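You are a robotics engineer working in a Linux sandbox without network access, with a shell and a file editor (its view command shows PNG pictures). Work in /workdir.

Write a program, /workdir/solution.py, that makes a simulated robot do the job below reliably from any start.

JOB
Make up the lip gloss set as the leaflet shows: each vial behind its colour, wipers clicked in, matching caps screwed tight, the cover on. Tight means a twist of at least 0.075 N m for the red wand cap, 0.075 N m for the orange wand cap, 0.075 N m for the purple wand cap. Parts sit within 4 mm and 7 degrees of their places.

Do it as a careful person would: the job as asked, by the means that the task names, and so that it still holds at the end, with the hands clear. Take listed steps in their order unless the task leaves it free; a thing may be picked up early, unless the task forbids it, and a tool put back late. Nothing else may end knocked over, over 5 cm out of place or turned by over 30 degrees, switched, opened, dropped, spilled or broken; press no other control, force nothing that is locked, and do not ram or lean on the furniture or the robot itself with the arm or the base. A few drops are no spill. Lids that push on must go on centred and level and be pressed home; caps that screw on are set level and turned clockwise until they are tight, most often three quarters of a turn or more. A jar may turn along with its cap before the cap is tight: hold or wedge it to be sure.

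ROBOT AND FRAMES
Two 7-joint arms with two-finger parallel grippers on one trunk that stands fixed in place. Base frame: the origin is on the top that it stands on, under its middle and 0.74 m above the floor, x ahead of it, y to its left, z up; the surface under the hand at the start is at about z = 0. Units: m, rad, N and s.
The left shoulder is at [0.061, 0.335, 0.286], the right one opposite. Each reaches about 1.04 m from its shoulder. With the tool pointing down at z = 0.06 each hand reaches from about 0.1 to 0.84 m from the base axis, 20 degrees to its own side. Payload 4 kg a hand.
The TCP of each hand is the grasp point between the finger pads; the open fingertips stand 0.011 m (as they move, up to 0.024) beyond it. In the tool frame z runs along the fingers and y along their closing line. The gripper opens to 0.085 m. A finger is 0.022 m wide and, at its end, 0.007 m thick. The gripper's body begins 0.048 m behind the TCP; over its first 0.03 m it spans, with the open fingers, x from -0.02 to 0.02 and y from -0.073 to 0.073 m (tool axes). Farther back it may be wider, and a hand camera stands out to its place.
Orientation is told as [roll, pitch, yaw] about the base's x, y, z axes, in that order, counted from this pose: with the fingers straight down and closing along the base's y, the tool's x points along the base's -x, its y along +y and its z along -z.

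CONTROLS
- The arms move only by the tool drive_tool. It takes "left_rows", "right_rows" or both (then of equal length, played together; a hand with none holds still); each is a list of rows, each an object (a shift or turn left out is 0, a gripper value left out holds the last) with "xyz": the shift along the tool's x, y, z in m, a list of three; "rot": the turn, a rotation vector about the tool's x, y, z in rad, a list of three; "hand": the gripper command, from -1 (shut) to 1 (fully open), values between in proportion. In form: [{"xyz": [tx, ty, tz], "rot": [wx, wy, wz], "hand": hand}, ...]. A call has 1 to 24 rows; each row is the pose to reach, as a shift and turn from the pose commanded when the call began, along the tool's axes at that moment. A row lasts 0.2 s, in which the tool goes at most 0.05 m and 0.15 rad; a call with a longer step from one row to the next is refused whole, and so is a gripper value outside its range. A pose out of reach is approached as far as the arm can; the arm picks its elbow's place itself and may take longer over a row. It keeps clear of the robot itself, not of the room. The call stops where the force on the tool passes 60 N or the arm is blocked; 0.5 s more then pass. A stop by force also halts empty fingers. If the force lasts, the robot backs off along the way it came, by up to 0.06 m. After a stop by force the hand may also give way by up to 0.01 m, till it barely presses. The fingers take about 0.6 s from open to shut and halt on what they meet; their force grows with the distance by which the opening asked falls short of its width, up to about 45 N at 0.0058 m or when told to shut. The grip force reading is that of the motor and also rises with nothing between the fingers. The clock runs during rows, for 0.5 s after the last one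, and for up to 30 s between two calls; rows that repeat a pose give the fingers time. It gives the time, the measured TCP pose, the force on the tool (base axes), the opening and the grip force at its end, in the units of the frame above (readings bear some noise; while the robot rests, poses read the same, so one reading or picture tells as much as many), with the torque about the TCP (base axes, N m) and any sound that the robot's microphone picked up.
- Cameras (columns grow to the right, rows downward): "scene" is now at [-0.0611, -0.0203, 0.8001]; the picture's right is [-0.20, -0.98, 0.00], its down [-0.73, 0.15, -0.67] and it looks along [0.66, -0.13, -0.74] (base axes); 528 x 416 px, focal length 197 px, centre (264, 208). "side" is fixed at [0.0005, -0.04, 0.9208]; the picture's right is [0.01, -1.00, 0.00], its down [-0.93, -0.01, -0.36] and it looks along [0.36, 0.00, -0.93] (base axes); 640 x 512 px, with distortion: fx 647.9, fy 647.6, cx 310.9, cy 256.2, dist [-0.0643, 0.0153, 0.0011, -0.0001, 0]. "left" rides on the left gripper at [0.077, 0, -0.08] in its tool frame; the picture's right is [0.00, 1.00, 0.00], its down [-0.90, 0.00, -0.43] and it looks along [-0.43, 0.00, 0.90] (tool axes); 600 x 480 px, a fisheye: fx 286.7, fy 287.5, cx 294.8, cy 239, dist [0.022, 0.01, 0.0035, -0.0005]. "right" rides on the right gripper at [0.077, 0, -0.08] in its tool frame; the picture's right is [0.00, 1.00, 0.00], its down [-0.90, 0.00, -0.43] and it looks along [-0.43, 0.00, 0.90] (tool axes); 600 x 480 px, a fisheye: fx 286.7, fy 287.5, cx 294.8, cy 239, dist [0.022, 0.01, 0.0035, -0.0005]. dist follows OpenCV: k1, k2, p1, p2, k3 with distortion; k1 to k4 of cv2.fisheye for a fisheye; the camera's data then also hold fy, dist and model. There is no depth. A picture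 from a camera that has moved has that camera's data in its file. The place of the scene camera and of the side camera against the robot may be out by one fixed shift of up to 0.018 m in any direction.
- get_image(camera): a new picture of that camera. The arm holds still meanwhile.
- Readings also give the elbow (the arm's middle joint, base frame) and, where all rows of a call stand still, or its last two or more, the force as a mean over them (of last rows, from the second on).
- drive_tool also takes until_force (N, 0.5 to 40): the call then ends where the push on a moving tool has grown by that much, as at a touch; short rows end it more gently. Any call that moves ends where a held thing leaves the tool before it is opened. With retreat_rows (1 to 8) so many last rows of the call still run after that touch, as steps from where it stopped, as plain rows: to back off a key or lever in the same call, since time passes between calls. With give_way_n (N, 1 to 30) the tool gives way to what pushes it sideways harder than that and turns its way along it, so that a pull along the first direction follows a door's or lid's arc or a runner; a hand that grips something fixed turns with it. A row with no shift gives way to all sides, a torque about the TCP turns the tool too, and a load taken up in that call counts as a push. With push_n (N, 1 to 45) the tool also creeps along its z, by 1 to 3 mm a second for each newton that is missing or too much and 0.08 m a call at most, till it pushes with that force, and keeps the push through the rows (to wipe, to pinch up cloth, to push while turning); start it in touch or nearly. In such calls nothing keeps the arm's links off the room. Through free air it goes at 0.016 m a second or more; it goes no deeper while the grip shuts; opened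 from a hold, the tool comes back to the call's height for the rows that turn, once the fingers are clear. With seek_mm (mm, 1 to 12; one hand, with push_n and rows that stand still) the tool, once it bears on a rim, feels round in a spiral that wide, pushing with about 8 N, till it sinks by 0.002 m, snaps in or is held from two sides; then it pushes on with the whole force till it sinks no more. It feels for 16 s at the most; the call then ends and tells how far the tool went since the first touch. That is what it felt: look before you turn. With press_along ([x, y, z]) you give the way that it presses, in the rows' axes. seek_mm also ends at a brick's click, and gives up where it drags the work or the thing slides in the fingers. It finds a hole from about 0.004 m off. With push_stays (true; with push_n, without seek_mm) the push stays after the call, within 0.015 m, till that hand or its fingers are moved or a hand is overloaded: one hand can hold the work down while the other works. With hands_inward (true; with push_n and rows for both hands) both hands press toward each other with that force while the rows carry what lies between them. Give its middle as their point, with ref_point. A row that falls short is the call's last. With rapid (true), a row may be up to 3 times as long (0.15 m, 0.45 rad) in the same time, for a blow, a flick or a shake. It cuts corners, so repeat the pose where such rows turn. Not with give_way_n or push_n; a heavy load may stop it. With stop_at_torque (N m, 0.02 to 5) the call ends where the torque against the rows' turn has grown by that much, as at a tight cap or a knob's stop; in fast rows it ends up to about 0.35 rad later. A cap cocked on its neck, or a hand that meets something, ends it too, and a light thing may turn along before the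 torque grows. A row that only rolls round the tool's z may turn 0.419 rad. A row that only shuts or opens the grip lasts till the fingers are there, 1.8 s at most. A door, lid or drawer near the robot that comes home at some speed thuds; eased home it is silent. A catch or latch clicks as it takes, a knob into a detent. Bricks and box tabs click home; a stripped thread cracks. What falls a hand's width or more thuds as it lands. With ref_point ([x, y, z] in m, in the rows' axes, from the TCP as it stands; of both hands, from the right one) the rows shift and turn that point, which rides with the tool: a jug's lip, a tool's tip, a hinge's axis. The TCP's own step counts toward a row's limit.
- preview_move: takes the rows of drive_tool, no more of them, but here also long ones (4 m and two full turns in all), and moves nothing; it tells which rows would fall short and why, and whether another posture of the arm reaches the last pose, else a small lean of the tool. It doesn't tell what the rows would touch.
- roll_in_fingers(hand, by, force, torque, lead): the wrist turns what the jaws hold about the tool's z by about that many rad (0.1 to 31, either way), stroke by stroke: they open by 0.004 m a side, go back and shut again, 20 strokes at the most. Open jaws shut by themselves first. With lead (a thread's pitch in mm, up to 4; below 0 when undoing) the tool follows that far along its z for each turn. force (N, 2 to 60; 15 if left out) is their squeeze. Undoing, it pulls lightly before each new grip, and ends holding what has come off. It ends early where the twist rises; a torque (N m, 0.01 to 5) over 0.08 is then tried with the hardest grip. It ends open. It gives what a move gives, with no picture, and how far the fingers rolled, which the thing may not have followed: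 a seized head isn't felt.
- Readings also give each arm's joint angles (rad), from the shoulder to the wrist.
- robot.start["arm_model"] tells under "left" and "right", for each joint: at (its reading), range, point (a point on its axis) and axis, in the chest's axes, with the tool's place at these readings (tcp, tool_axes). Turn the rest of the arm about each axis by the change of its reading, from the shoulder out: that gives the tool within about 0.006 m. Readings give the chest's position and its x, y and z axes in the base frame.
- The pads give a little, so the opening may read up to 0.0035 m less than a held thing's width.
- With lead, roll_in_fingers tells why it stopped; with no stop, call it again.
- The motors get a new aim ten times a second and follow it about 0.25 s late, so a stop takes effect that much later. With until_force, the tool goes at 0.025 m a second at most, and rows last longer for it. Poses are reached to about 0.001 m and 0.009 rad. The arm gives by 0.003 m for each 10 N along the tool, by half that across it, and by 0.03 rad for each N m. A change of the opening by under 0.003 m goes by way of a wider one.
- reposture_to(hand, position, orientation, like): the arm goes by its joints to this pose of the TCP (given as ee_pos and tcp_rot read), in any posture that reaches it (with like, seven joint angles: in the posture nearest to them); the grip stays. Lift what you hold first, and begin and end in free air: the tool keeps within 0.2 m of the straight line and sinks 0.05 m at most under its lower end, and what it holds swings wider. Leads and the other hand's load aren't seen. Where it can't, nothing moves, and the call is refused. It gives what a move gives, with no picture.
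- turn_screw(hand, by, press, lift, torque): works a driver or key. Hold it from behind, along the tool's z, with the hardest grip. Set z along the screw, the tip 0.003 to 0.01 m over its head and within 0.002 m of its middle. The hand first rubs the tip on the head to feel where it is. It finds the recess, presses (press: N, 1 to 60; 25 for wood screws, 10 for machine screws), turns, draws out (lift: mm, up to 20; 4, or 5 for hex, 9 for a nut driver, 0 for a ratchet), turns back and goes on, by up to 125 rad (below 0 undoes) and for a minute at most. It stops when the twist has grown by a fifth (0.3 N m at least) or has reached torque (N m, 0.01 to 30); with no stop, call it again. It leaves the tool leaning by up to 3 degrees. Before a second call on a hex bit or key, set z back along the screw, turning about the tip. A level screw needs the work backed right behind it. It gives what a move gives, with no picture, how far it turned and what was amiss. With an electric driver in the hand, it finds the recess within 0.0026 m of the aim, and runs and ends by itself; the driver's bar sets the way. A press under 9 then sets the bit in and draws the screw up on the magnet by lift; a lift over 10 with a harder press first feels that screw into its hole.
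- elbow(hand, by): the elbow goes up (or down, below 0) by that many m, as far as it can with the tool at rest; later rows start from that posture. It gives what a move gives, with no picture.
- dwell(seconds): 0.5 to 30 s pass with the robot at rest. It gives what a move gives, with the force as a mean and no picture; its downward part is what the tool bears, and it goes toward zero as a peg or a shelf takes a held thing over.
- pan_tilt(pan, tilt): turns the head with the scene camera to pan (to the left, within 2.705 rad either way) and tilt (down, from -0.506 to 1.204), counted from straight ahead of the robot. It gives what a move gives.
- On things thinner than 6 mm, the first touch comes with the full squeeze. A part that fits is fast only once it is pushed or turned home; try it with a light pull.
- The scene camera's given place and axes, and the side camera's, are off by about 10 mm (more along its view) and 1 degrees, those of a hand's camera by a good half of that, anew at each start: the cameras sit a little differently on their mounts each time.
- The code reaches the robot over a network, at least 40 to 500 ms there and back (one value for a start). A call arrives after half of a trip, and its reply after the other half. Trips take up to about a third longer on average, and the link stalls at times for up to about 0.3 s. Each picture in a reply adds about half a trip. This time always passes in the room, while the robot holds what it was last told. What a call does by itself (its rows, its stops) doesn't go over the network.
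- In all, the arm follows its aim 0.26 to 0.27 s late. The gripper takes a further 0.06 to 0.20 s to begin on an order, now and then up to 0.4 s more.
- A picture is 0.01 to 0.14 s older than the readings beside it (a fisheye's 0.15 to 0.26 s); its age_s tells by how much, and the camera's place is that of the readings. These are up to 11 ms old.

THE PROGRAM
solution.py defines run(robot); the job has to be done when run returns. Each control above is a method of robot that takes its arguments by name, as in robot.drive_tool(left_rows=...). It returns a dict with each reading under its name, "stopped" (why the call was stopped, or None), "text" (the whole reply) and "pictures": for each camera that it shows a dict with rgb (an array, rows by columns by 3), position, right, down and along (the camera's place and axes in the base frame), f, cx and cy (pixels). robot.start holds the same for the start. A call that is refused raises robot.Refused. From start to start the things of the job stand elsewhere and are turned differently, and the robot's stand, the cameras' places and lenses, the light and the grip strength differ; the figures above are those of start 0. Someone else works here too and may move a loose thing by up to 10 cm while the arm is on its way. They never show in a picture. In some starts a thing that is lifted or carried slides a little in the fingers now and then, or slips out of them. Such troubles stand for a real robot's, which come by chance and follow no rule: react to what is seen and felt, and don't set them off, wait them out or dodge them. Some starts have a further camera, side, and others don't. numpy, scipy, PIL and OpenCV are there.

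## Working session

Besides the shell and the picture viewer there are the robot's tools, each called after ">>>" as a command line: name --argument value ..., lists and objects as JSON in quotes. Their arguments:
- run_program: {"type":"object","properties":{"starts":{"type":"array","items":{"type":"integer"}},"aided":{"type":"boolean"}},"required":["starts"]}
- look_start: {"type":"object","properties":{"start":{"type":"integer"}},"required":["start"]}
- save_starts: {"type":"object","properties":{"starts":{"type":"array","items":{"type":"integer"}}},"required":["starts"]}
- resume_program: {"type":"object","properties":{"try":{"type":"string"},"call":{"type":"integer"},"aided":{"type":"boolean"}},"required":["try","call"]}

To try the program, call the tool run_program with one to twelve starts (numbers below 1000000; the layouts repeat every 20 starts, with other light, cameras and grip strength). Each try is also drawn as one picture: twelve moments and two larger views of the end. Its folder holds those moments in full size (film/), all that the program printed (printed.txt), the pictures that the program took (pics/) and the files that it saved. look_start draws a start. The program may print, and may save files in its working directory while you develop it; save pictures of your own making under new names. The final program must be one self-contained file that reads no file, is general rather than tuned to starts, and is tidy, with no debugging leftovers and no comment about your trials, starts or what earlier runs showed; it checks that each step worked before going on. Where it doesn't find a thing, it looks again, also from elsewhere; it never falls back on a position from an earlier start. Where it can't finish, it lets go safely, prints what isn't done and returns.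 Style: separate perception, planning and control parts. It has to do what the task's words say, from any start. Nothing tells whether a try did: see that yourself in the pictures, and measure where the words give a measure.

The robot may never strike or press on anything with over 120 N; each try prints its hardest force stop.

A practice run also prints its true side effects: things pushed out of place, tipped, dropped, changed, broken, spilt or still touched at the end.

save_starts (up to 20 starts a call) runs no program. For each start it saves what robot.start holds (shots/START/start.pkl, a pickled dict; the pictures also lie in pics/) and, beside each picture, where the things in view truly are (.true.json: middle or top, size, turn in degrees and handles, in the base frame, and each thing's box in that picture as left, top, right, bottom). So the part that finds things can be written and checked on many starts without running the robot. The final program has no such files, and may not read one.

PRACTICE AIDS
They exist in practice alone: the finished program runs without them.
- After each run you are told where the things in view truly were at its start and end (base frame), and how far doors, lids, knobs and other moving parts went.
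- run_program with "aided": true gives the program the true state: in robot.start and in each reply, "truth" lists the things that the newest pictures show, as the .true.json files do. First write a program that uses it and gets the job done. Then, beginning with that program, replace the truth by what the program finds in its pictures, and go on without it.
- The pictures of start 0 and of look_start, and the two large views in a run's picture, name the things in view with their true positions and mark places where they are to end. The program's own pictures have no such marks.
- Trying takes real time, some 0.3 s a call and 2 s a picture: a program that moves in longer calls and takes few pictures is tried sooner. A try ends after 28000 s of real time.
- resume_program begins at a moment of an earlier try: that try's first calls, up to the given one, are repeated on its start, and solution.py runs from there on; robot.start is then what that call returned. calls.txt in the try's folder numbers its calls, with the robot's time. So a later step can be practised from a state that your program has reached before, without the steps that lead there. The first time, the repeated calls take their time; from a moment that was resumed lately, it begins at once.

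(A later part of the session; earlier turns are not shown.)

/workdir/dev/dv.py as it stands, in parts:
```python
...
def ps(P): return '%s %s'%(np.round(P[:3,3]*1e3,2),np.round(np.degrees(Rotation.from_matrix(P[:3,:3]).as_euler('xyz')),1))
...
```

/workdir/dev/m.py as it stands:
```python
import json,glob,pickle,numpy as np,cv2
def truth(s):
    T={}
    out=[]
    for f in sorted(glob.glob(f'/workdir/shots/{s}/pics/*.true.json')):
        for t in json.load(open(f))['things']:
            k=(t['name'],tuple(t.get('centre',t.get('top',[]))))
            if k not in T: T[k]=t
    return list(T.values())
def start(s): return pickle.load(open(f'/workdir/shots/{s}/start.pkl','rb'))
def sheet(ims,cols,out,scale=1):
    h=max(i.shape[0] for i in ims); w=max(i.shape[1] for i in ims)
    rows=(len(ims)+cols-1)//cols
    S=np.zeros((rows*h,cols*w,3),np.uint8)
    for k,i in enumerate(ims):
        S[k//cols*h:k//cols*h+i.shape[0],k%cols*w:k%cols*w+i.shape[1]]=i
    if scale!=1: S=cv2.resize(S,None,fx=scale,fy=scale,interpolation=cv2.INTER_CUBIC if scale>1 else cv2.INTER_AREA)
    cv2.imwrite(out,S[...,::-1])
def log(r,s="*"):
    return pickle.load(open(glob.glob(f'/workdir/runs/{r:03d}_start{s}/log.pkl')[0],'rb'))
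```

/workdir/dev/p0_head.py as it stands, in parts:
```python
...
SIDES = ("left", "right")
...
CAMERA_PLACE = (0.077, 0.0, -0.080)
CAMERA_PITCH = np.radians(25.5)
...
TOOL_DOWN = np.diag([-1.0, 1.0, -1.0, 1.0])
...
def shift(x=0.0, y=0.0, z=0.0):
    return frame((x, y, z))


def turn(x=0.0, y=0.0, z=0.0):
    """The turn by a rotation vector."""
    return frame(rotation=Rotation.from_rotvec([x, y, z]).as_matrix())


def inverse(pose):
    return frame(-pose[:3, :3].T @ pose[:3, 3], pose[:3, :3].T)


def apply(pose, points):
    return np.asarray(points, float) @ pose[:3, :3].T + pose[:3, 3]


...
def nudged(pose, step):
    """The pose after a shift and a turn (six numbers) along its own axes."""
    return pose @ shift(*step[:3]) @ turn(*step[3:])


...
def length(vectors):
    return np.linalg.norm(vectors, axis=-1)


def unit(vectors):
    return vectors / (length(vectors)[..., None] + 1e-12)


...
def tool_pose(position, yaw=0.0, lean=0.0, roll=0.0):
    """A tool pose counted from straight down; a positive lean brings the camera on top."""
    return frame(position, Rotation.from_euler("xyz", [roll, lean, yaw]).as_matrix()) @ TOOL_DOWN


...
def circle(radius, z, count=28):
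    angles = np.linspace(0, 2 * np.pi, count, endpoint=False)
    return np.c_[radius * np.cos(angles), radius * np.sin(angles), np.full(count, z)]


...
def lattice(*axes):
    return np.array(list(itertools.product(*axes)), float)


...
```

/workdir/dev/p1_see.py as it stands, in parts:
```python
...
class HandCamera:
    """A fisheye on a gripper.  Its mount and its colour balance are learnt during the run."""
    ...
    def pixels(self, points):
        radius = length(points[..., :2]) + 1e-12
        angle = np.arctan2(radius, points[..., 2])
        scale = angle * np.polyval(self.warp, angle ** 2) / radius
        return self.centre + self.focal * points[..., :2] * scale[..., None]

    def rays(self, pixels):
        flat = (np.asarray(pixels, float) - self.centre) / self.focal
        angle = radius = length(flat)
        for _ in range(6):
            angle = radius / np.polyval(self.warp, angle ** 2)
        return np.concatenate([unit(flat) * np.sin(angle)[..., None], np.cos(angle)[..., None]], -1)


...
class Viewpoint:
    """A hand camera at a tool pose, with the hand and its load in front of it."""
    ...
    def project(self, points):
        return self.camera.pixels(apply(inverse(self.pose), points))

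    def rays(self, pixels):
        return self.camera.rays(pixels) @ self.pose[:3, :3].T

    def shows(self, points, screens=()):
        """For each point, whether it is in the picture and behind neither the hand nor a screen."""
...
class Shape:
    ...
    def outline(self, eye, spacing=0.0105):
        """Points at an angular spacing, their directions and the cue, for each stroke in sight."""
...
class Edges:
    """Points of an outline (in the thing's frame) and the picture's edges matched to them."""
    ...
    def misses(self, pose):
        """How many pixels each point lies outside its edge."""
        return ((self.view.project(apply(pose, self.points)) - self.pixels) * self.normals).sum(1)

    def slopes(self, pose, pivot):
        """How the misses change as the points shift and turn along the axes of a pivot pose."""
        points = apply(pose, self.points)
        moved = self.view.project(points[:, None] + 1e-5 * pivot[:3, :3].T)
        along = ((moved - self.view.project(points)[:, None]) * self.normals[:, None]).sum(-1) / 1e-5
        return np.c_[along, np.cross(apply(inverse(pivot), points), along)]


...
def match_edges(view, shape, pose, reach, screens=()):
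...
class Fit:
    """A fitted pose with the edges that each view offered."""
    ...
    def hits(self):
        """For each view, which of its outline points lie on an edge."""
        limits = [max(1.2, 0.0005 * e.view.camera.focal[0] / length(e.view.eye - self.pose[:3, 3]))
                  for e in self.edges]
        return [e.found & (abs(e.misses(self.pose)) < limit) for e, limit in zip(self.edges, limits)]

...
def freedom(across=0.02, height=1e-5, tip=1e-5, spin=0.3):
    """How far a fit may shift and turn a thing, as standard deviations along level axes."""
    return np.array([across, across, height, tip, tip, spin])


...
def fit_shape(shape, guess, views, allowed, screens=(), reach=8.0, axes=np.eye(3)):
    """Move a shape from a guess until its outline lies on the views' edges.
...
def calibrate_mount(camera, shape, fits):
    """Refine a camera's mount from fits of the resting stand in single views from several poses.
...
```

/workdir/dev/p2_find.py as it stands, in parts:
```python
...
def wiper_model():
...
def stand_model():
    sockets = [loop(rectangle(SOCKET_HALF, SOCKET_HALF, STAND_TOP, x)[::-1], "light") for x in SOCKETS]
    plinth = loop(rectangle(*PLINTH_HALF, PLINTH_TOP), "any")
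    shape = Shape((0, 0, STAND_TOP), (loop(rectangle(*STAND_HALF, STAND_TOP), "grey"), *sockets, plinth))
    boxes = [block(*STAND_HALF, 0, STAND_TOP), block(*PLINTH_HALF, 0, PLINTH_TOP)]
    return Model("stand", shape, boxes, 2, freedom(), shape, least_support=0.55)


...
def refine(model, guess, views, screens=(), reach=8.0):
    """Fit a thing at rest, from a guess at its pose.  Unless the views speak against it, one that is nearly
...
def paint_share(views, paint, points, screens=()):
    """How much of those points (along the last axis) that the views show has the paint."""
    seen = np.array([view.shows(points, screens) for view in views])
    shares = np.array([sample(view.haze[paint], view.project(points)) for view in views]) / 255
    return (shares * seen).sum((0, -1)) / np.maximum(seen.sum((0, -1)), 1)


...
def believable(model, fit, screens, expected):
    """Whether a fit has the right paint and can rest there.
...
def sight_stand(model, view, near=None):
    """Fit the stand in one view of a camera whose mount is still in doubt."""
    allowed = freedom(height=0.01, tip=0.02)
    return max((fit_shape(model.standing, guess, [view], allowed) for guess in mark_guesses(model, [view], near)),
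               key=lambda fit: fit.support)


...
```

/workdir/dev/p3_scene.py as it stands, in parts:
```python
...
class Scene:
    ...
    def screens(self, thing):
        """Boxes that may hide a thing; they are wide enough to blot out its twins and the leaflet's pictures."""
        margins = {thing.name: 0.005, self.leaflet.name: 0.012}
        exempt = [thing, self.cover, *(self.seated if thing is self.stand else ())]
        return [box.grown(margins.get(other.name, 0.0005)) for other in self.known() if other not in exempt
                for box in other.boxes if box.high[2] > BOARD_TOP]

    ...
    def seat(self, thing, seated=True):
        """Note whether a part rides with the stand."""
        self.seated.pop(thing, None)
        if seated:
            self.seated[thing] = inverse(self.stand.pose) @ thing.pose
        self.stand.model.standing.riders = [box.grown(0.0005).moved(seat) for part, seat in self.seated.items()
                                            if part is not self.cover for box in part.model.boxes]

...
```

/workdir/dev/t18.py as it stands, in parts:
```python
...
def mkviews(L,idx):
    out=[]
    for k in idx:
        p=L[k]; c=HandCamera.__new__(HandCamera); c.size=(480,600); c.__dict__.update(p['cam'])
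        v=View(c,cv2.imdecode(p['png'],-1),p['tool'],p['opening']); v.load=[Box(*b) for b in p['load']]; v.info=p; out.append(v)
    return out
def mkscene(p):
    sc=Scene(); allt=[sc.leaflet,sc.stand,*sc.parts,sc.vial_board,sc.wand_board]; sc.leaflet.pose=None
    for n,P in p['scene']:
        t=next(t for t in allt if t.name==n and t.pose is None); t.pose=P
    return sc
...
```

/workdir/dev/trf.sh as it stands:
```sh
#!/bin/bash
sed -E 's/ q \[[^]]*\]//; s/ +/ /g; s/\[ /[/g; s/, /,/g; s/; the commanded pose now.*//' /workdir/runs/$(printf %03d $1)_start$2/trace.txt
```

```bash
cd /workdir/dev; cat dv.py; cat > t33.py <<'E'
from t18 import *
L=log(26,51744)
V=mkviews(L,[73,74]); sc=mkscene(L[74])
for t in [*sc.vials.values(),*list(sc.wipers.values())[:2]]: sc.seat(t)
th=sc.wipers['purple']; print(ps(th.pose))
ims=[]
for idx in ([73,74],[75,76,77],[78,79,80],[84,85,86]):
    V=mkviews(L,idx)
    f=refine(th.model,th.pose,V,sc.screens(th)); print(idx,ps(f.pose),f.support,[(h.sum(),len(h)) for h in f.hits],believable(th.model,f,sc.screens(th),th.pose),paint_share(V,'white',apply(f.pose,th.model.patches[0][1])))
    for e,h in zip(f.edges,f.hits):
        c=e.view.project(apply(f.pose,(0,0,.015))); x,y=np.int32(c)-30; im=cv2.resize(np.uint8(np.clip(e.view.rgb[y:y+60,x:x+60],0,255)),None,fx=6,fy=6,interpolation=cv2.INTER_CUBIC)
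        for p,ok in zip(e.view.project(apply(f.pose,e.points)),h): cv2.circle(im,tuple(np.int32((p-(x,y)+.5)*6)),2,(0,255,0) if ok else (255,0,0),-1)
        ims.append(im)
sheet(ims,4,'/workdir/view/a.png',1)
E
OMP_NUM_THREADS=1 python3 t33.py
```

```text
import sys,os,glob,types,pickle,time
from m import *
PARTS=sorted(glob.glob('/workdir/dev/p[0-9]_*.py'))
S=types.ModuleType('S'); sys.modules['S']=S
for f in PARTS: exec(compile(open(f).read(),f,'exec'),S.__dict__)
globals().update({k:v for k,v in S.__dict__.items() if not k.startswith('__')})
np.set_printoptions(linewidth=200,suppress=True,precision=2)
def tpose(t): return shift(t['centre'][0],t['centre'][1],t['foot_top_z'][0])@turn(z=np.radians(t['yaw']))
def ps(P): return '%s %s'%(np.round(P[:3,3]*1e3,2),np.round(np.degrees(Rotation.from_matrix(P[:3,:3]).as_euler('xyz')),1))
def draw(view,shape,pose,size=300,half=None,screens=(),marks=True):
    e=match_edges(view,shape,pose,2,screens); u=view.project(apply(pose,e.points))
    if len(u)==0: u=view.project(apply(pose,[shape.middle]))
    c=np.round((u.max(0)+u.min(0))/2); half=half or int((u.max(0)-u.min(0)).max()*.6+8)
    k=size/(2*half+1)
    M=np.array([[k,0,(half+.5-c[0])*k-.5],[0,k,(half+.5-c[1])*k-.5]])
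    im=cv2.warpAffine(np.clip(view.rgb,0,255).astype(np.uint8),M,(size,size),flags=cv2.INTER_CUBIC)
    if marks:
      for p,f in zip(u,e.found&(abs(e.misses(pose))<1.2)):
        q=M@np.r_[p,1]; cv2.circle(im,(int(round(q[0])),int(round(q[1]))),1,(0,255,0) if f else (0,200,255),-1)
    return np.ascontiguousarray(im[::-1,::-1])
def loadviews(r,s="*",sel=slice(None)):
    out=[];cams={}
    for p in log(r,s)[sel]:
        if p['side'] not in cams:
            c=cams[p['side']]=HandCamera.__new__(HandCamera); c.size=(480,600); c.__dict__.update(p['cam'])
        v=View(cams[p['side']],cv2.imdecode(p['png'],-1),p['tool'],p['opening']); v.load=[Box(*b) for b in p.get('load',[])]; v.info={k:x for k,x in p.items() if k!='png'}; out.append(v)
    return out
def u8(v,g=1): return np.ascontiguousarray(np.clip(v.rgb*g,0,255).astype(np.uint8)[::-1,::-1])
def crop(v,P,half,size=300,g=1.2):
    u=v.project(np.array([P],float))[0]
    return cv2.resize(cv2.getRectSubPix(np.clip(v.rgb*g,0,255).astype(np.uint8),(2*half,2*half),tuple(map(float,u)))[::-1,::-1],(size,size),interpolation=cv2.INTER_CUBIC)
def recal(V,sel):
    m=stand_model()
    for side in SIDES:
        W=[v for v in sel if v.info['side']==side]
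        if not W: continue
        W[0].camera.mount=shift(*CAMERA_PLACE) @ turn(y=-CAMERA_PITCH) @ turn(z=np.pi / 2)
        fits=[fit_shape(m.standing,mark_guesses(m,[v])[0],[v],freedom(height=.01,tip=.02)) for v in W]
        r=calibrate_mount(W[0].camera,m.standing,fits); print('cal',side,ps(r),ps(W[0].camera.mount))
def picviews(r,s,n=None):
    st=start(s%20); out=[]; cams={}
    for f in sorted(glob.glob(f'/workdir/runs/{r:03d}_start{s}/pics/*.png'))[:n and n+4]:
        if os.path.basename(f).startswith('000'): continue
        j=json.load(open(f[:-3]+'json')); side=f[:-4].split('_')[-1]; rgb=cv2.imread(f)[...,::-1]
        if side not in cams: cams[side]=HandCamera({**j,'rgb':rgb})
        c=cams[side]; R=np.array([j['right'],j['down'],j['along']]).T; R=Rotation.from_matrix(R).as_matrix()
        out.append(View(c,rgb,frame(j['position'],R)@inverse(c.mount),.085))
    return out[:n]
[168.6   61.14  75.93] [0. 0. 0.]
[73, 74] [167.43  60.93  72.9 ] [0. 0. 0.] 0.6875 [(np.int64(48), 48), (np.int64(18), 48)] False 0.7161764705882353
[75, 76, 77] [169.11  60.08  72.55] [-0. -0.  0.] 0.5833333333333334 [(np.int64(19), 48), (np.int64(22), 48), (np.int64(43), 48)] False 0.5243464052287582
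[78, 79, 80] [169.36  60.26  72.26] [0. 0. 0.] 0.7083333333333334 [(np.int64(42), 48), (np.int64(12), 48), (np.int64(48), 48)] True 0.6276143790849673
[84, 85, 86] [169.    60.01  73.02] [-0.  0.  0.] 0.7013888888888888 [(np.int64(15), 48), (np.int64(41), 48), (np.int64(45), 48)] True 0.47794117647058815
```

View /workdir/view/a.png

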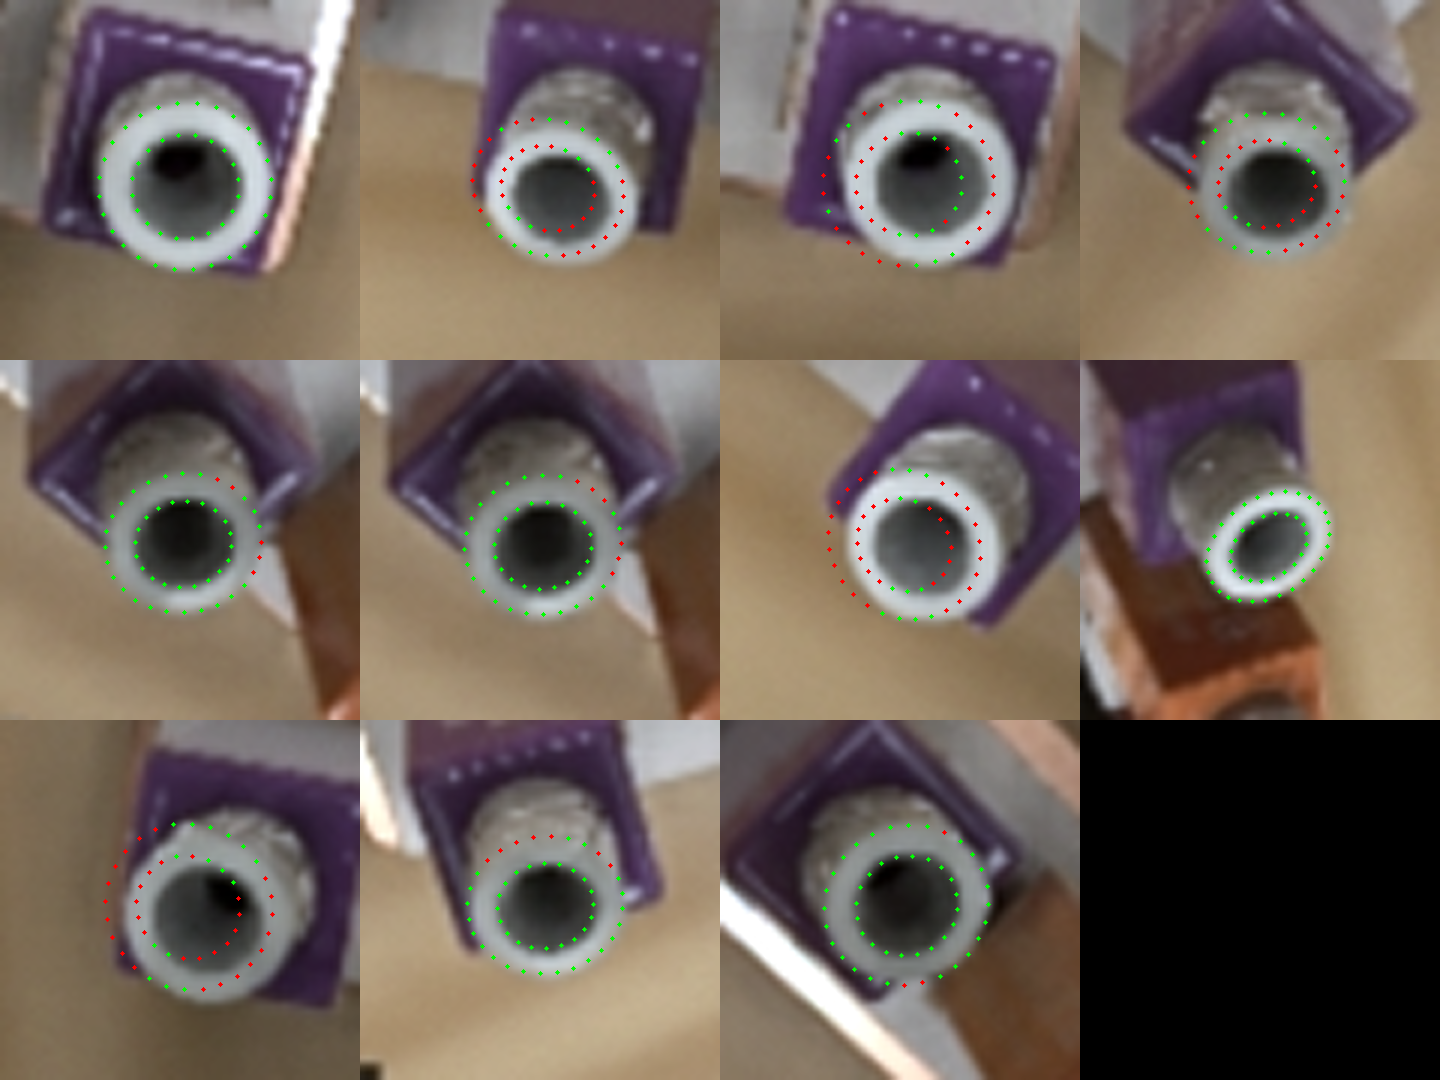

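```bash
cd /workdir/dev; cat > t34.py <<'E'
from t18 import *
r,s=int(sys.argv[1]),sys.argv[2]
L=log(r,s)
for k,p in enumerate(L):
    if 'calibrate' in p['who']: print(k,p['side'],p['who'][:30],ps(p['tool']@TOOL_DOWN))
m=stand_model()
for side in SIDES:
    idx=[k for k,p in enumerate(L) if p['side']==side and 'calibrate' in p['who']]
    print(side,'final',ps(L[idx[0]]['cam']['mount']))
    for g in range(0,len(idx),5):
        V=mkviews(L,idx[g:g+5]); c=V[0].camera
        for v in V: v.camera=c
        fits=[sight_stand(m,v) for v in V]
        for f in fits: print('   ',ps(f.pose),'%.2f'%f.support,len(f.hits[0]))
        P=calibrate_mount(c,m.standing,fits); print(' ->',ps(P),ps(c.mount))
        F=Fit(P,[match_edges(v,m.standing,P,3) for v in V]); print('    ',[('%.2f %.2f'%(h.mean(),np.sqrt(np.mean(e.misses(P)[h]**2)))) for h,e in zip(F.hits,F.edges)])
E
OMP_NUM_THREADS=1 python3 t34.py 26 51744; ./trf.sh 26 51744 | grep -E "LOC|CONF" | sed -n 12,50p | cut -c1-110
```

```text
12 right calibrate>look [ 102.6 -111.1  139.9] [   0.     0.1 -179.9]
13 right calibrate>look [102.8  88.7 190. ] [   0.3    0.  -150. ]
14 right calibrate>look [141.8   9.3 140.3] [ -0.1  -0.2 -90.1]
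15 right calibrate>look [182.2  48.6 190. ] [  0.    0.1 -60.3]
16 right calibrate>look [ 102.1 -111.3  140.4] [ 0.  -0.2 -0.1]
17 left calibrate>look [ 111.5 -106.8  139.8] [  -0.2    0.2 -179.9]
18 left calibrate>look [152.3  93.5 189.7] [  0.1  -0.1 150.1]
19 left calibrate>look [152.1  13.4 139.8] [-0.2 -0.1 90.2]
20 left calibrate>look [ 72.2 133.3 189.8] [-0.  -0.3 30.2]
21 left calibrate>look [ 151.7 -106.7  140.2] [ 0.2 -0.2  0.2]
27 right prepare_stand>calibrate>look [120.1 -60.5 139.6] [ -0.3  -0.1 149.8]
28 right prepare_stand>calibrate>look [120.3  99.1 190. ] [   0.    0. -150.]
29 right prepare_stand>calibrate>look [160.3  19.3 139.8] [  -0.1   -0.1 -120. ]
30 right prepare_stand>calibrate>look [240.   59.3 189.9] [ -0.1   0.1 -60.2]
31 right prepare_stand>calibrate>look [ 160.4 -100.5  140.4] [0.2 0.  0.1]
32 left prepare_stand>calibrate>look [ 159.4 -100.3  143.3] [  -0.1    0.2 -150.1]
33 left prepare_stand>calibrate>look [200.   99.5 189.8] [  0.1  -0.1 150.1]
34 left prepare_stand>calibrate>look [160.3  19.5 143.5] [ -0.1   0.1 120. ]
35 left prepare_stand>calibrate>look [160.2  99.5 189.8] [ 0.   0.2 60.2]
36 left prepare_stand>calibrate>look [199.4 -60.6 143.6] [ 0.1 -0.1 29.8]
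left final [ 74.49  -7.95 -76.6 ] [-25.8  -0.2  90.2]
    [110.8   13.92   0.06] [ 0.8 -0.9 77.7] 0.87 301
    [109.69  13.06  -1.57] [ 1.9  0.1 78.1] 0.96 283
    [110.47  14.28  -1.02] [ 1.4 -0.9 77.7] 0.93 326
    [111.64  12.94   1.33] [-0.1  0.7 77.7] 0.68 282
    [112.56  14.25  -1.56] [-0.2 -0.1 78. ] 0.92 307
 -> [111.69  13.08   0.  ] [ 0.   0.  78.1] [ 74.63  -9.88 -76.27] [-25.8   0.2  90.1]
     ['0.88 0.41', '0.82 0.34', '0.91 0.49', '0.66 0.23', '0.89 0.33']
    [158.58  20.47  -0.37] [ 2.6 -0.8 77.9] 0.91 318
    [158.43  19.39  -1.51] [ 1.8  0.1 78.2] 0.96 283
    [159.97  20.22  -0.57] [ 0.2 -0.9 77.9] 0.91 330
    [160.54  20.28  -1.14] [-0.8 -1.3 78.2] 0.97 305
    [160.66  20.68  -1.02] [-0.9 -0.3 78. ] 0.97 307
 -> [160.01  19.85   0.  ] [ 0.  -0.  78.1] [ 74.5   -7.94 -76.6 ] [-25.8  -0.2  90.2]
     ['0.79 0.42', '0.79 0.31', '0.91 0.35', '0.90 0.40', '0.91 0.47']
right final [ 82.21   2.79 -93.03] [-26.1   0.3  89.7]
    [111.11  14.55  -1.65] [ 0.8 -0.3 77.9] 0.86 286
    [112.07  11.97  -2.11] [-0.5  0.9 78.2] 0.90 261
    [111.5   12.32  -1.71] [-0.6  0.8 78.2] 0.92 317
    [111.22  12.26  -2.64] [-0.4  1.  77.6] 0.91 275
    [111.82  13.38  -0.07] [-0.4 -0.5 78.2] 0.85 286
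 -> [111.81  13.12   0.  ] [-0.  0. 78.] [ 83.15   4.07 -92.43] [-26.4   0.   89.7]
     ['0.86 0.38', '0.89 0.36', '0.90 0.45', '0.88 0.42', '0.85 0.27']
    [160.02  20.74  -1.56] [-0.5 -0.5 78. ] 0.99 299
    [159.8   18.33  -2.02] [-0.6  1.  78.3] 0.92 268
    [159.96  18.78  -1.58] [-0.5  0.6 78.3] 0.88 318
    [159.48  17.92  -2.58] [-0.5  1.  78.3] 0.90 268
    [159.44  19.99   0.21] [ 0.9 -0.3 78.4] 0.92 291
 -> [159.93  19.64   0.  ] [-0.   0.  78.2] [ 82.19   2.78 -93.03] [-26.1   0.3  89.7]
     ['0.97 0.46', '0.91 0.34', '0.87 0.48', '0.90 0.43', '0.91 0.38']
 LOC wand board [0,1,2,3,4,5] True sup 0.84 3.5s [314.2 -199.6 -0. ] [-0. 0. 66.] 
 LOC stand [22,23] True sup 0.73 1.5s [111.5 13.6 0. ] [0. 0. 78.] 
 CONF stand True sup 0.81/365 [111.7 13.4 0. ] [0. 0. 78.] 
 LOC stand [25,26] True sup 0.85 0.2s [160.4 19.4 0. ] [0. 0. 78.2] 
 LOC red vial [37,38] True sup 0.77 0.2s [352.7 270.4 9.6] [0. -0. 9.6] 
 CONF red vial True sup 0.96/83 [352.4 270.5 9.4] [0. -0. 9.4] 
 CONF stand True sup 0.92/134 [160. 19.9 0. ] [0. 0. 78.1] 
 LOC red vial [41,42] True sup 0.54 1.8s [150. -21.2 13.4] [-0. -0. -11.7] 
 LOC orange vial [43,44] True sup 0.88 0.2s [371.7 231.5 10.2] [0. -0. 12.8] 
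 CONF orange vial True sup 0.95/88 [372. 231.1 9.2] [0. -0. 11.9] 
 CONF stand True sup 0.90/197 [159.6 19.6 0. ] [0. 0. 78.] 
 LOC orange vial [47,48] True sup 0.77 0.2s [159.3 19. 13.6] [0. -0. -99.4] 
 LOC purple vial [49,50] True sup 0.82 0.2s [339.3 343.8 9.9] [0. 0. 20.1] 
 CONF purple vial True sup 0.85/87 [339.4 343.7 9.7] [0. 0. 20.8] 
 CONF stand True sup 0.45/225 [159.8 20. 0. ] [0. 0. 77.9] 
 LOC purple vial [53,54] True sup 0.72 3.1s [167.3 61.4 11.6] [-0. 0. -102.] 
 LOC wiper [55,56] True sup 1.00 0.2s [300.6 216. 10.1] [0. -0. -0.] 
 CONF wiper True sup 0.92/48 [300.6 215.5 10.1] [-0. 0. -0.] 
 CONF stand True sup 0.89/133 [160. 19.7 0. ] [0. 0. 78.1] 
 LOC wiper [59,60] True sup 0.74 3.0s [150.4 -22.8 70.6] [-0. 0. -90.] 
 CONF stand True sup 0.86/163 [159.8 19.8 0. ] [0. 0. 78.] 
 LOC wiper [62,63] True sup 1.00 0.2s [288.7 269.7 10.2] [0. 0. 0.] 
 CONF wiper True sup 0.92/48 [288.2 269.5 9.5] [0. 0. 0.] 
 CONF stand True sup 0.78/189 [159.8 19.8 0. ] [0. 0. 77.9] 
 LOC wiper [66,67] True sup 0.69 2.6s [158.7 19.4 72.8] [-0. -0. 0.] 
 CONF stand True sup 0.67/187 [159.8 20. 0. ] [0. 0. 78.] 
 LOC wiper [69,70] True sup 1.00 0.2s [277.3 323.6 10.1] [0. 0. 0.] 
 CONF wiper True sup 0.50/48 [276.8 323.5 9.6] [0. 0. 0.] 
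 CONF stand True sup 0.54/186 [159.7 20.1 0. ] [0. 0. 77.8] 
 LOC wiper [73,74] True sup 0.93 3.1s [165.2 60.6 95.5] [173.5 8.3 -180. ] 
 LOC wiper [75,76,77] True sup 0.68 8.6s [158.2 83.1 29.4] [-13.5 52. -83.4] 
 LOC wiper [78,79,80] True sup 0.84 4.1s [168.9 63.8 93.6] [-156.3 -4. -177.4] 
 LOC wiper [81,82,83] True sup 0.78 2.2s [170.1 63.3 89.7] [-163.8 -2.1 178.1] 
 LOC wiper [84,85,86] True sup 0.69 10.6s [169. 60. 73.] [-0. 0. 0.] 
 CONF stand True sup 0.91/175 [159.6 19. 0. ] [0. 0. 78.3] 
 LOC red cap [88,89] True sup 0.75 1.0s [251.2 -231.8 64. ] [-0. -0. -0.] 
 CONF red cap True sup 0.46/37 [251.1 -231.6 64. ] [0. -0. -0.] 
 CONF stand True sup 0.73/175 [159.6 19. 0. ] [0. 0. 78.2] 
 LOC red cap [92,93] True sup 0.91 0.2s [151.5 -21.1 78.2] [0. 0. 60.] 
```

```bash
cd /workdir/dev; for d in ../runs/0{18,19,20,24,25,26}_start*; do [ -f $d/trace.txt ] && echo "${d##*start}:$(grep -E "LOC wiper" $d/trace.txt | sed -E 's/ +/ /g; s/\[ /[/g' | awk '{for(i=1;i<=NF;i++) if($i=="sup"){z=$(i+5); sub(/\]/,"",z); if(z+0>60) printf " %s",$(i+1)}}')"; done | paste - - - - 
```

```text
20: 1.00 0.84 0.96 0.77 0.92 0.92 0.76	21: 0.99 0.92 0.92	28: 0.99 0.96 0.97	31: 0.84 0.97 0.97
35: 0.89 0.90 0.97	36: 0.88 0.95 0.93	22: 0.92 1.00 0.98	23: 0.86 0.93 0.99
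24: 0.96 0.93 0.97	32: 0.99 0.99 0.96	34: 0.90 0.99 0.98	37: 0.99 0.99 0.99
38: 0.96 0.96 0.98	39: 0.79 0.99 0.99	25: 0.92 0.89 0.86	26: 0.99 0.97 1.00
27: 0.92 0.85 0.82	29: 0.88 0.91 0.88	30: 1.00 0.99 0.99	33: 1.00 0.97 0.97
44: 0.97 0.67 0.72 0.63	54: 0.99 1.00 0.96	40: 0.78 0.83 0.76	41: 0.99 0.98 0.93
42: 0.94 0.99 1.00	43: 0.99 0.93 0.92	45: 1.00 0.95 0.94	46: 0.97 0.94 0.95
47: 0.85 0.98 0.96	48: 0.90 0.91 0.90	49: 0.92 0.86 0.89	50: 0.99 0.99 0.99
51: 0.83 1.00 0.99	52: 0.98 0.95 0.92	53: 0.97 1.00 0.98	55: 0.99 0.88 0.98
56: 0.86 0.94 0.81	57: 0.97 0.98 1.00	1082: 0.96 0.98 0.98	2303: 0.80 0.91 0.88
51744: 0.74 0.69 0.93 0.84 0.78 0.69	58: 0.98 0.99 1.00	59: 0.83 0.84 0.82	64: 0.99 0.99 1.00
74: 0.99 1.00 0.83	777714: 0.98 0.93 0.92		
```

```bash
cd /workdir/dev; cat > t35.py <<'E'
# ring centres of wipers in single views -> rings.pkl (for judging calibrations)
from t18 import *
import re
out={}
wm=wiper_model()
for d in sorted(sum([glob.glob('/workdir/runs/%03d_start*/'%r) for r in (24,25,26)],[])):
    L=pickle.load(open(d+'log.pkl','rb')); pairs=[]
    for line in open(d+'trace.txt'):
        m=re.match(r'  LOC wiper \[([\d, ]+)\] True sup (\S+) \S+ \[(.*?)\] \[(.*?)\]',line)
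        if not m: continue
        idx=eval(m[1]+','); pos=np.array(m[3].split(),float)/1e3; ang=np.array(m[4].split(),float)
        if len(idx)>3 or abs(ang[:2]).max()>3: continue
        obs=[]
        for v in mkviews(L,idx):
            f=fit_shape(wm.standing,shift(*pos),[v],freedom(spin=1e-5))
            if f.support>.7: obs.append((v.info['side'],v.tool,v.project(apply(f.pose,(0,0,.015)))))
        if len(obs)>1: pairs.append((pos+(0,0,.015),obs))
    cams={s:[p['cam'] for p in L if p['side']==s][0] for s in SIDES}
    out[d]=dict(pairs=pairs,cams=cams,cal=[p for p in L if 'calibrate' in p['who'] or 'sweep' in p['who']])
pickle.dump(out,open('rings.pkl','wb'))
E
OMP_NUM_THREADS=1 python3 t35.py; cat > t36.py <<'E'
from t18 import *
R=pickle.load(open('rings.pkl','rb'))
def miss(e,mounts):
    o=[]
    for pos,obs in e['pairs']:
        E=[];D=[]
        for side,tool,u in obs:
            c=HandCamera.__new__(HandCamera); c.__dict__.update(e['cams'][side]); P=tool@mounts[side]; E.append(P[:3,3]); D.append(P[:3,:3]@c.rays(u))
        n=unit(np.cross(D[0],D[1])); o.append((E[1]-E[0])@n*1e3)
    return np.array(o)
if __name__=='__main__':
    for d,e in R.items(): print(d[-12:],np.round(miss(e,{s:e['cams'][s]['mount'] for s in SIDES}),1))
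E
python3 t36.py
```

```text
024_start40/ [-0.4 -0.8 -0.3 -1.  -0.4 -1.  -0.4 -0.8]
024_start41/ [-0.5 -0.4 -0.4  0.3 -0.1 -0.3]
024_start42/ [ 0.1  0.3  0.6  0.4 -0.   0.2]
024_start43/ [-0.1 -0.2  0.2  0.1  0.1  0.1]
024_start45/ [-0.1  0.1 -0.5  0.1 -0.3 -0. ]
024_start46/ [-0.2 -0.1  0.5 -0.4 -0.4 -0.6]
024_start47/ [-0.5 -0.2 -0.   0.  -0.2 -0.2]
024_start48/ [-0.2  0.2 -0.3  0.1 -0.3 -0.2]
025_start49/ [-0.3 -0.1 -0.3 -0.2 -0.2 -0.1]
025_start50/ [ 0.1  0.   0.3  0.1  0.  -0.3]
025_start51/ [ 0.1 -0.   0.6 -0.3  0.3 -0.1]
025_start52/ [-0.7 -0.1 -1.1 -0.4 -0.2 -0.8 -0.3]
025_start53/ [-0.3 -0.4  0.5  0.1  0.3  0. ]
025_start55/ [ 0.1 -0.  -0.1 -0.2 -0.2 -0.1]
025_start56/ [ 0.4 -0.3  0.3 -0.3  0.3  1.1]
025_start57/ [ 0.  -0.4  0.2 -0.2 -0.  -0.1]
6_start1082/ [ 0.1  0.  -0.  -0.3  0.3 -0.1]
6_start2303/ [-0.1 -0.1  0.3 -0.3 -0. ]
_start51744/ [-1.1 -1.8 -0.9 -1.5 -0.9 -1.3]
026_start58/ [0.2 0.2 0.4 0.1 0.4 0.1]
026_start59/ [1.2 0.7 0.6 0.6 1.1 0.8]
026_start64/ [ 0.3 -0.6  0.3 -0.   0.7 -0.3]
026_start74/ [-0.4 -0.3  0.1 -0.2 -0.1 -0.5]
start777714/ [ 0.5 -0.6  0.3 -0.7  0.   0.5]
```

```bash
cd /workdir/dev; cat > t37.py <<'E'
from t36 import *
NOM=shift(*CAMERA_PLACE) @ turn(y=-CAMERA_PITCH) @ turn(z=np.pi / 2)
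m=stand_model()
if not os.path.exists('calfits.pkl'):
    C={}
    for d,e in R.items():
        for side in SIDES:
            idx=[k for k,p in enumerate(e['cal']) if p['side']==side and 'calibrate' in p['who']]
            if any('prepare' in e['cal'][k]['who'] for k in idx): idx=[k for k in idx if 'prepare' in e['cal'][k]['who']]
            st=[P for n,P in e['cal'][idx[-1]]['scene'] if n=='stand'][0]
            C[d,side]=idx,[sight_stand(m,v,st[:3,3]).pose for v in mkviews(e['cal'],idx)]
    pickle.dump(C,open('calfits.pkl','wb'))
C=pickle.load(open('calfits.pkl','rb'))
def views(d,side):
    idx,poses=C[d,side]; V=mkviews(R[d]['cal'],idx)
    for v in V: v.camera=V[0].camera
    return V,poses
def score(name,cal,show=False):
    A=[]
    for d,e in R.items():
        M={}
        for side in {o[0] for _,obs in e['pairs'] for o in obs}:
            V,poses=views(d,side); cal(V,poses); M[side]=V[0].camera.mount
        A.append(np.sqrt(np.mean(miss(e,M)**2)))
    print(name,'rms %.2f max %.2f'%(np.sqrt(np.mean(np.square(A))),max(A)),np.round(A,1),flush=True)
def with_shape(sh):
    def cal(V,poses):
        assert calibrate_mount(V[0].camera,sh,[fit_shape(m.standing,P,[v],freedom(height=.01,tip=.02),reach=2) for v,P in zip(V,poses)]) is not None
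    return cal
if __name__=='__main__':
    mk=m.standing.marks
    score('all',with_shape(m.standing))
    score('no plinth',with_shape(replace(m.standing,marks=mk[:4])))
    score('sockets',with_shape(replace(m.standing,marks=mk[1:4])))
    score('top',with_shape(replace(m.standing,marks=mk[:1])))
E
time OMP_NUM_THREADS=1 python3 t37.py
```

```text
all rms 0.46 max 1.27 [0.7 0.4 0.3 0.1 0.2 0.4 0.2 0.2 0.2 0.2 0.3 0.6 0.3 0.1 0.5 0.2 0.2 0.2 1.3 0.2 0.9 0.4 0.3 0.5]
no plinth rms 0.42 max 1.09 [0.5 0.3 0.2 0.2 0.2 0.4 0.2 0.2 0.1 0.2 0.3 0.6 0.3 0.1 0.6 0.2 0.3 0.2 1.1 0.2 0.8 0.4 0.2 0.5]
sockets rms 0.40 max 0.89 [0.5 0.3 0.3 0.2 0.2 0.4 0.2 0.2 0.1 0.2 0.3 0.5 0.3 0.2 0.6 0.2 0.3 0.2 0.9 0.3 0.8 0.4 0.2 0.5]
top rms 0.54 max 1.47 [0.6 0.5 0.4 0.2 0.3 0.5 0.2 0.3 0.1 0.2 0.3 1.2 0.3 0.2 0.6 0.2 0.3 0.3 1.5 0.2 0.8 0.4 0.2 0.5]
real	3m39.240s
user	3m34.617s
sys	0m4.114s
```

```bash
cd /workdir/dev; cat > t38.py <<'E'
from t37 import *
from scipy.optimize import least_squares
for d,e in R.items():
    if not any(k in d for k in ('51744','t59/','t40/','t52/','t43/')): continue
    side='left'; V,poses=views(d,side); c=V[0].camera
    stand=calibrate_mount(c,m.standing,[fit_shape(m.standing,P,[v],freedom(height=.01,tip=.02),reach=2) for v,P in zip(V,poses)])
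    sh=replace(m.standing,marks=m.standing.marks[:4])
    E=[match_edges(v,sh,stand,3) for v in V]; M0=c.mount; f0=c.focal.copy(); c0=c.centre.copy()
    pairs=[(p,o) for p,o in e['pairs'] if o[0][0]==side]
    def res(x,w,intr):
        c.mount=nudged(M0,x[:6]); st=stand@shift(x[6],x[7])@turn(z=x[8])
        c.focal=f0*(1+intr*x[9]); c.centre=c0+intr*300*x[10:12]
        a=np.concatenate([k.misses(st)[k.found] for k in E]); b=[]
        for j,(p,obs) in enumerate(pairs):
            for _,tool,u in obs: b.append(c.pixels(apply(inverse(tool@c.mount),p+x[12+3*j:15+3*j]))-u)
        res.a,res.b=a,np.array(b)
        return np.r_[np.sign(a)*.5*np.sqrt(np.log1p((a/.5)**2)),w*np.ravel(b),x[9:12]]
    print(d[-12:])
    for w,intr in ((.01,0),(4,0),(.01,1),(4,1)):
        x=least_squares(res,np.zeros(12+3*len(pairs)),args=(w,intr),x_scale=1e-3,diff_step=None,max_nfev=60).x; res(x,w,intr)
        print('  w',w,'intr',intr,'stand %.2f ring %.2f'%(np.median(abs(res.a))*1.48,np.sqrt(np.mean(res.b**2))),'dmount',x[:3]*1e3,np.degrees(x[3:6]),'f %.4f'%x[9],300*x[10:12])
E
time OMP_NUM_THREADS=1 python3 t38.py
```

```text
024_start40/
  w 0.01 intr 0 stand 0.19 ring 0.31 dmount [-0.14 -0.08  0.15] [-0.04  0.    0.06] f 0.0000 [0. 0.]
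  w 4 intr 0 stand 0.22 ring 0.13 dmount [-0.92 -0.35  0.07] [-0.11  0.15  0.1 ] f -0.0000 [-0.  0.]
  w 0.01 intr 1 stand 0.19 ring 0.28 dmount [-0.52  0.26 -0.89] [ 0.26 -1.4  -0.05] f 0.0047 [-7.63 -0.99]
  w 4 intr 1 stand 0.21 ring 0.11 dmount [-1.27  0.05 -0.55] [ 0.23 -1.65 -0.04] f 0.0032 [-9.56 -1.11]
024_start43/
  w 0.01 intr 0 stand 0.20 ring 0.08 dmount [0.05 0.14 0.12] [ 0.03 -0.02 -0.01] f -0.0000 [ 0. -0.]
  w 4 intr 0 stand 0.20 ring 0.07 dmount [-0.05  0.06  0.1 ] [ 0.01  0.01 -0.01] f 0.0000 [0. 0.]
  w 0.01 intr 1 stand 0.19 ring 0.07 dmount [-0.24  0.45  0.12] [-0.17 -0.62 -0.05] f -0.0002 [-3.41  1.36]
  w 4 intr 1 stand 0.20 ring 0.06 dmount [-0.26  0.42 -0.02] [-0.14 -0.78 -0.07] f 0.0003 [-4.29  1.15]
025_start52/
  w 0.01 intr 0 stand 0.42 ring 0.27 dmount [-0.19  0.44  0.36] [0.14 0.04 0.02] f 0.0000 [-0.  0.]
  w 4 intr 0 stand 0.42 ring 0.17 dmount [-0.23  0.4   0.32] [ 0.13 -0.    0.06] f -0.0000 [ 0. -0.]
  w 0.01 intr 1 stand 0.42 ring 0.28 dmount [-0.25  1.68 -6.86] [-0.44 -1.27 -0.12] f 0.0276 [-6.91  4.08]
  w 4 intr 1 stand 0.43 ring 0.16 dmount [-0.29  1.47 -7.72] [-0.74 -0.54 -0.01] f 0.0305 [-2.86  5.24]
_start51744/
  w 0.01 intr 0 stand 0.24 ring 0.78 dmount [-0.26 -0.36  0.07] [-0.09  0.04  0.01] f -0.0000 [0. 0.]
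  w 4 intr 0 stand 0.27 ring 0.14 dmount [-2.22 -0.79  0.17] [-0.15  0.44  0.15] f 0.0000 [0. 0.]
  w 0.01 intr 1 stand 0.21 ring 0.91 dmount [ 0.58 -0.61  3.57] [-0.61  1.18  0.11] f -0.0146 [6.81 2.26]
  w 4 intr 1 stand 0.29 ring 0.12 dmount [-2.47  0.26 -3.14] [-0.55  0.19  0.14] f 0.0131 [-1.61  3.13]
026_start59/
  w 0.01 intr 0 stand 0.33 ring 0.41 dmount [ 0.46 -0.08  0.16] [-0.03 -0.12 -0.02] f -0.0000 [ 0. -0.]
  w 4 intr 0 stand 0.39 ring 0.22 dmount [ 1.11 -0.2   0.14] [-0.07 -0.22 -0.11] f -0.0000 [-0. -0.]
  w 0.01 intr 1 stand 0.31 ring 0.43 dmount [-0.   -0.43 -1.07] [ 0.69 -0.71 -0.08] f 0.0057 [-3.59 -3.94]
  w 4 intr 1 stand 0.35 ring 0.23 dmount [ 0.8  -0.62 -0.65] [ 0.67 -0.88 -0.18] f 0.0038 [-3.74 -4.14]
real	0m11.259s
user	0m10.902s
sys	0m0.260s
```

```bash
cd /workdir/dev; cat > t39.py <<'E'
from t37 import *
d=list(R)[0]; V,_=views(d,'left'); c=V[0].camera; c.mount=NOM
def ev(name,spec):
    rng=np.random.default_rng(0); out=[]
    for yaw0 in np.linspace(0,3,6):
        stand=turn(z=yaw0); J=[];G=[]
        for k,(tw,ahead,aside,h,lean) in enumerate(spec):
            tool=tool_pose((0,0,h),tw)@shift(ahead,aside); tool=tool_pose(tool[:3,3],tw,lean)
            v=Viewpoint(c,tool,.085); Jv=[];seg=[]
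            for s,(pts,ways,cue) in enumerate(m.standing.outline(apply(inverse(stand),v.eye))):
                ok=v.shows(apply(stand,pts)); pts,ways=pts[ok],ways[ok]
                if not len(pts): continue
                px=v.project(apply(stand,pts)); t=unit(v.project(apply(stand,pts+1e-3*ways))-px); e=Edges(v,pts,px,np.c_[-t[:,1],t[:,0]],None)
                Jv.append(np.c_[e.slopes(stand,stand)[:,[0,1,5]],-e.slopes(stand,v.pose)]); seg.append(s*4+np.int32(np.round(np.arctan2(ways[:,1],ways[:,0])/np.pi*2))%4)
            if Jv: J.append(np.concatenate(Jv)); G.append(np.concatenate(seg))
        A=np.linalg.pinv(np.concatenate(J))
        for _ in range(100):
            r=np.concatenate([rng.normal(0,.3,20)[g]+j[:,3:]@rng.normal(0,[1e-4]*3+[4e-4]*3) for j,g in zip(J,G)])
            x=(A@r)[3:]; P=lattice([-.05,.05],[-.08,0],[.13]); P2=lattice([-.05,.05],[-.1,0],[.2])
            out.append([np.sqrt(np.mean(length(x[:3]+np.cross(x[3:],p))**2))*1e3 for p in (P,P2)])
    print(name,np.sqrt(np.mean(np.square(out),0)),[len(j) for j in J])
T=(1.6,.8,0,-.8,-1.6)
ev('now',[(t,-.02,a,h,0) for t,a,h in zip(T,(.1,-.1,0,.1,-.1),(.14,.19,.14,.19,.14))])
ev('51744 (hi aside .08)',[(t,-.02,a,h,0) for t,a,h in zip(T,(.1,-.09,0,.04,-.09),(.14,.19,.14,.19,.14))])
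ev('h.24',[(t,-.02,a,h,0) for t,a,h in zip(T,(.1,-.1,0,.1,-.1),(.14,.24,.14,.24,.14))])
ev('low centred, high aside',[(t,-.02,a,h,0) for t,a,h in zip(T,(0,-.16,0,.16,0),(.14,.21,.14,.21,.14))])
ev('low centred2, high aside',[(t,x,a,h,0) for t,x,a,h in zip(T,(-.06,-.02,-.06,-.02,-.06),(0,-.18,0,.18,0),(.14,.21,.14,.21,.14))])
T7=np.linspace(1.6,-1.6,7)
ev('7',[(t,x,a,h,0) for t,x,a,h in zip(T7,(-.02,-.05,-.02,-.05,-.02,-.05,-.02),(.17,0,-.17,0,.17,0,-.17),(.2,.14,.2,.14,.2,.14,.2))])
ev('7 lower',[(t,x,a,h,0) for t,x,a,h in zip(T7,(-.02,-.05,-.02,-.05,-.02,-.05,-.02),(.15,0,-.15,0,.15,0,-.15),(.19,.14,.19,.14,.19,.14,.19))])
E
time OMP_NUM_THREADS=1 python3 t39.py
```

```text
now [0.37 0.28] [310, 282, 339, 283, 314]
51744 (hi aside .08) [0.39 0.29] [310, 285, 339, 297, 318]
h.24 [0.34 0.27] [310, 249, 339, 249, 314]
low centred, high aside [0.33 0.26] [336, 241, 339, 243, 335]
low centred2, high aside [0.3  0.24] [347, 228, 349, 232, 347]
7 [0.3  0.23] [234, 347, 243, 348, 243, 347, 227]
7 lower [0.31 0.23] [253, 347, 260, 348, 262, 347, 251]
real	0m2.171s
user	0m2.001s
sys	0m0.164s
```

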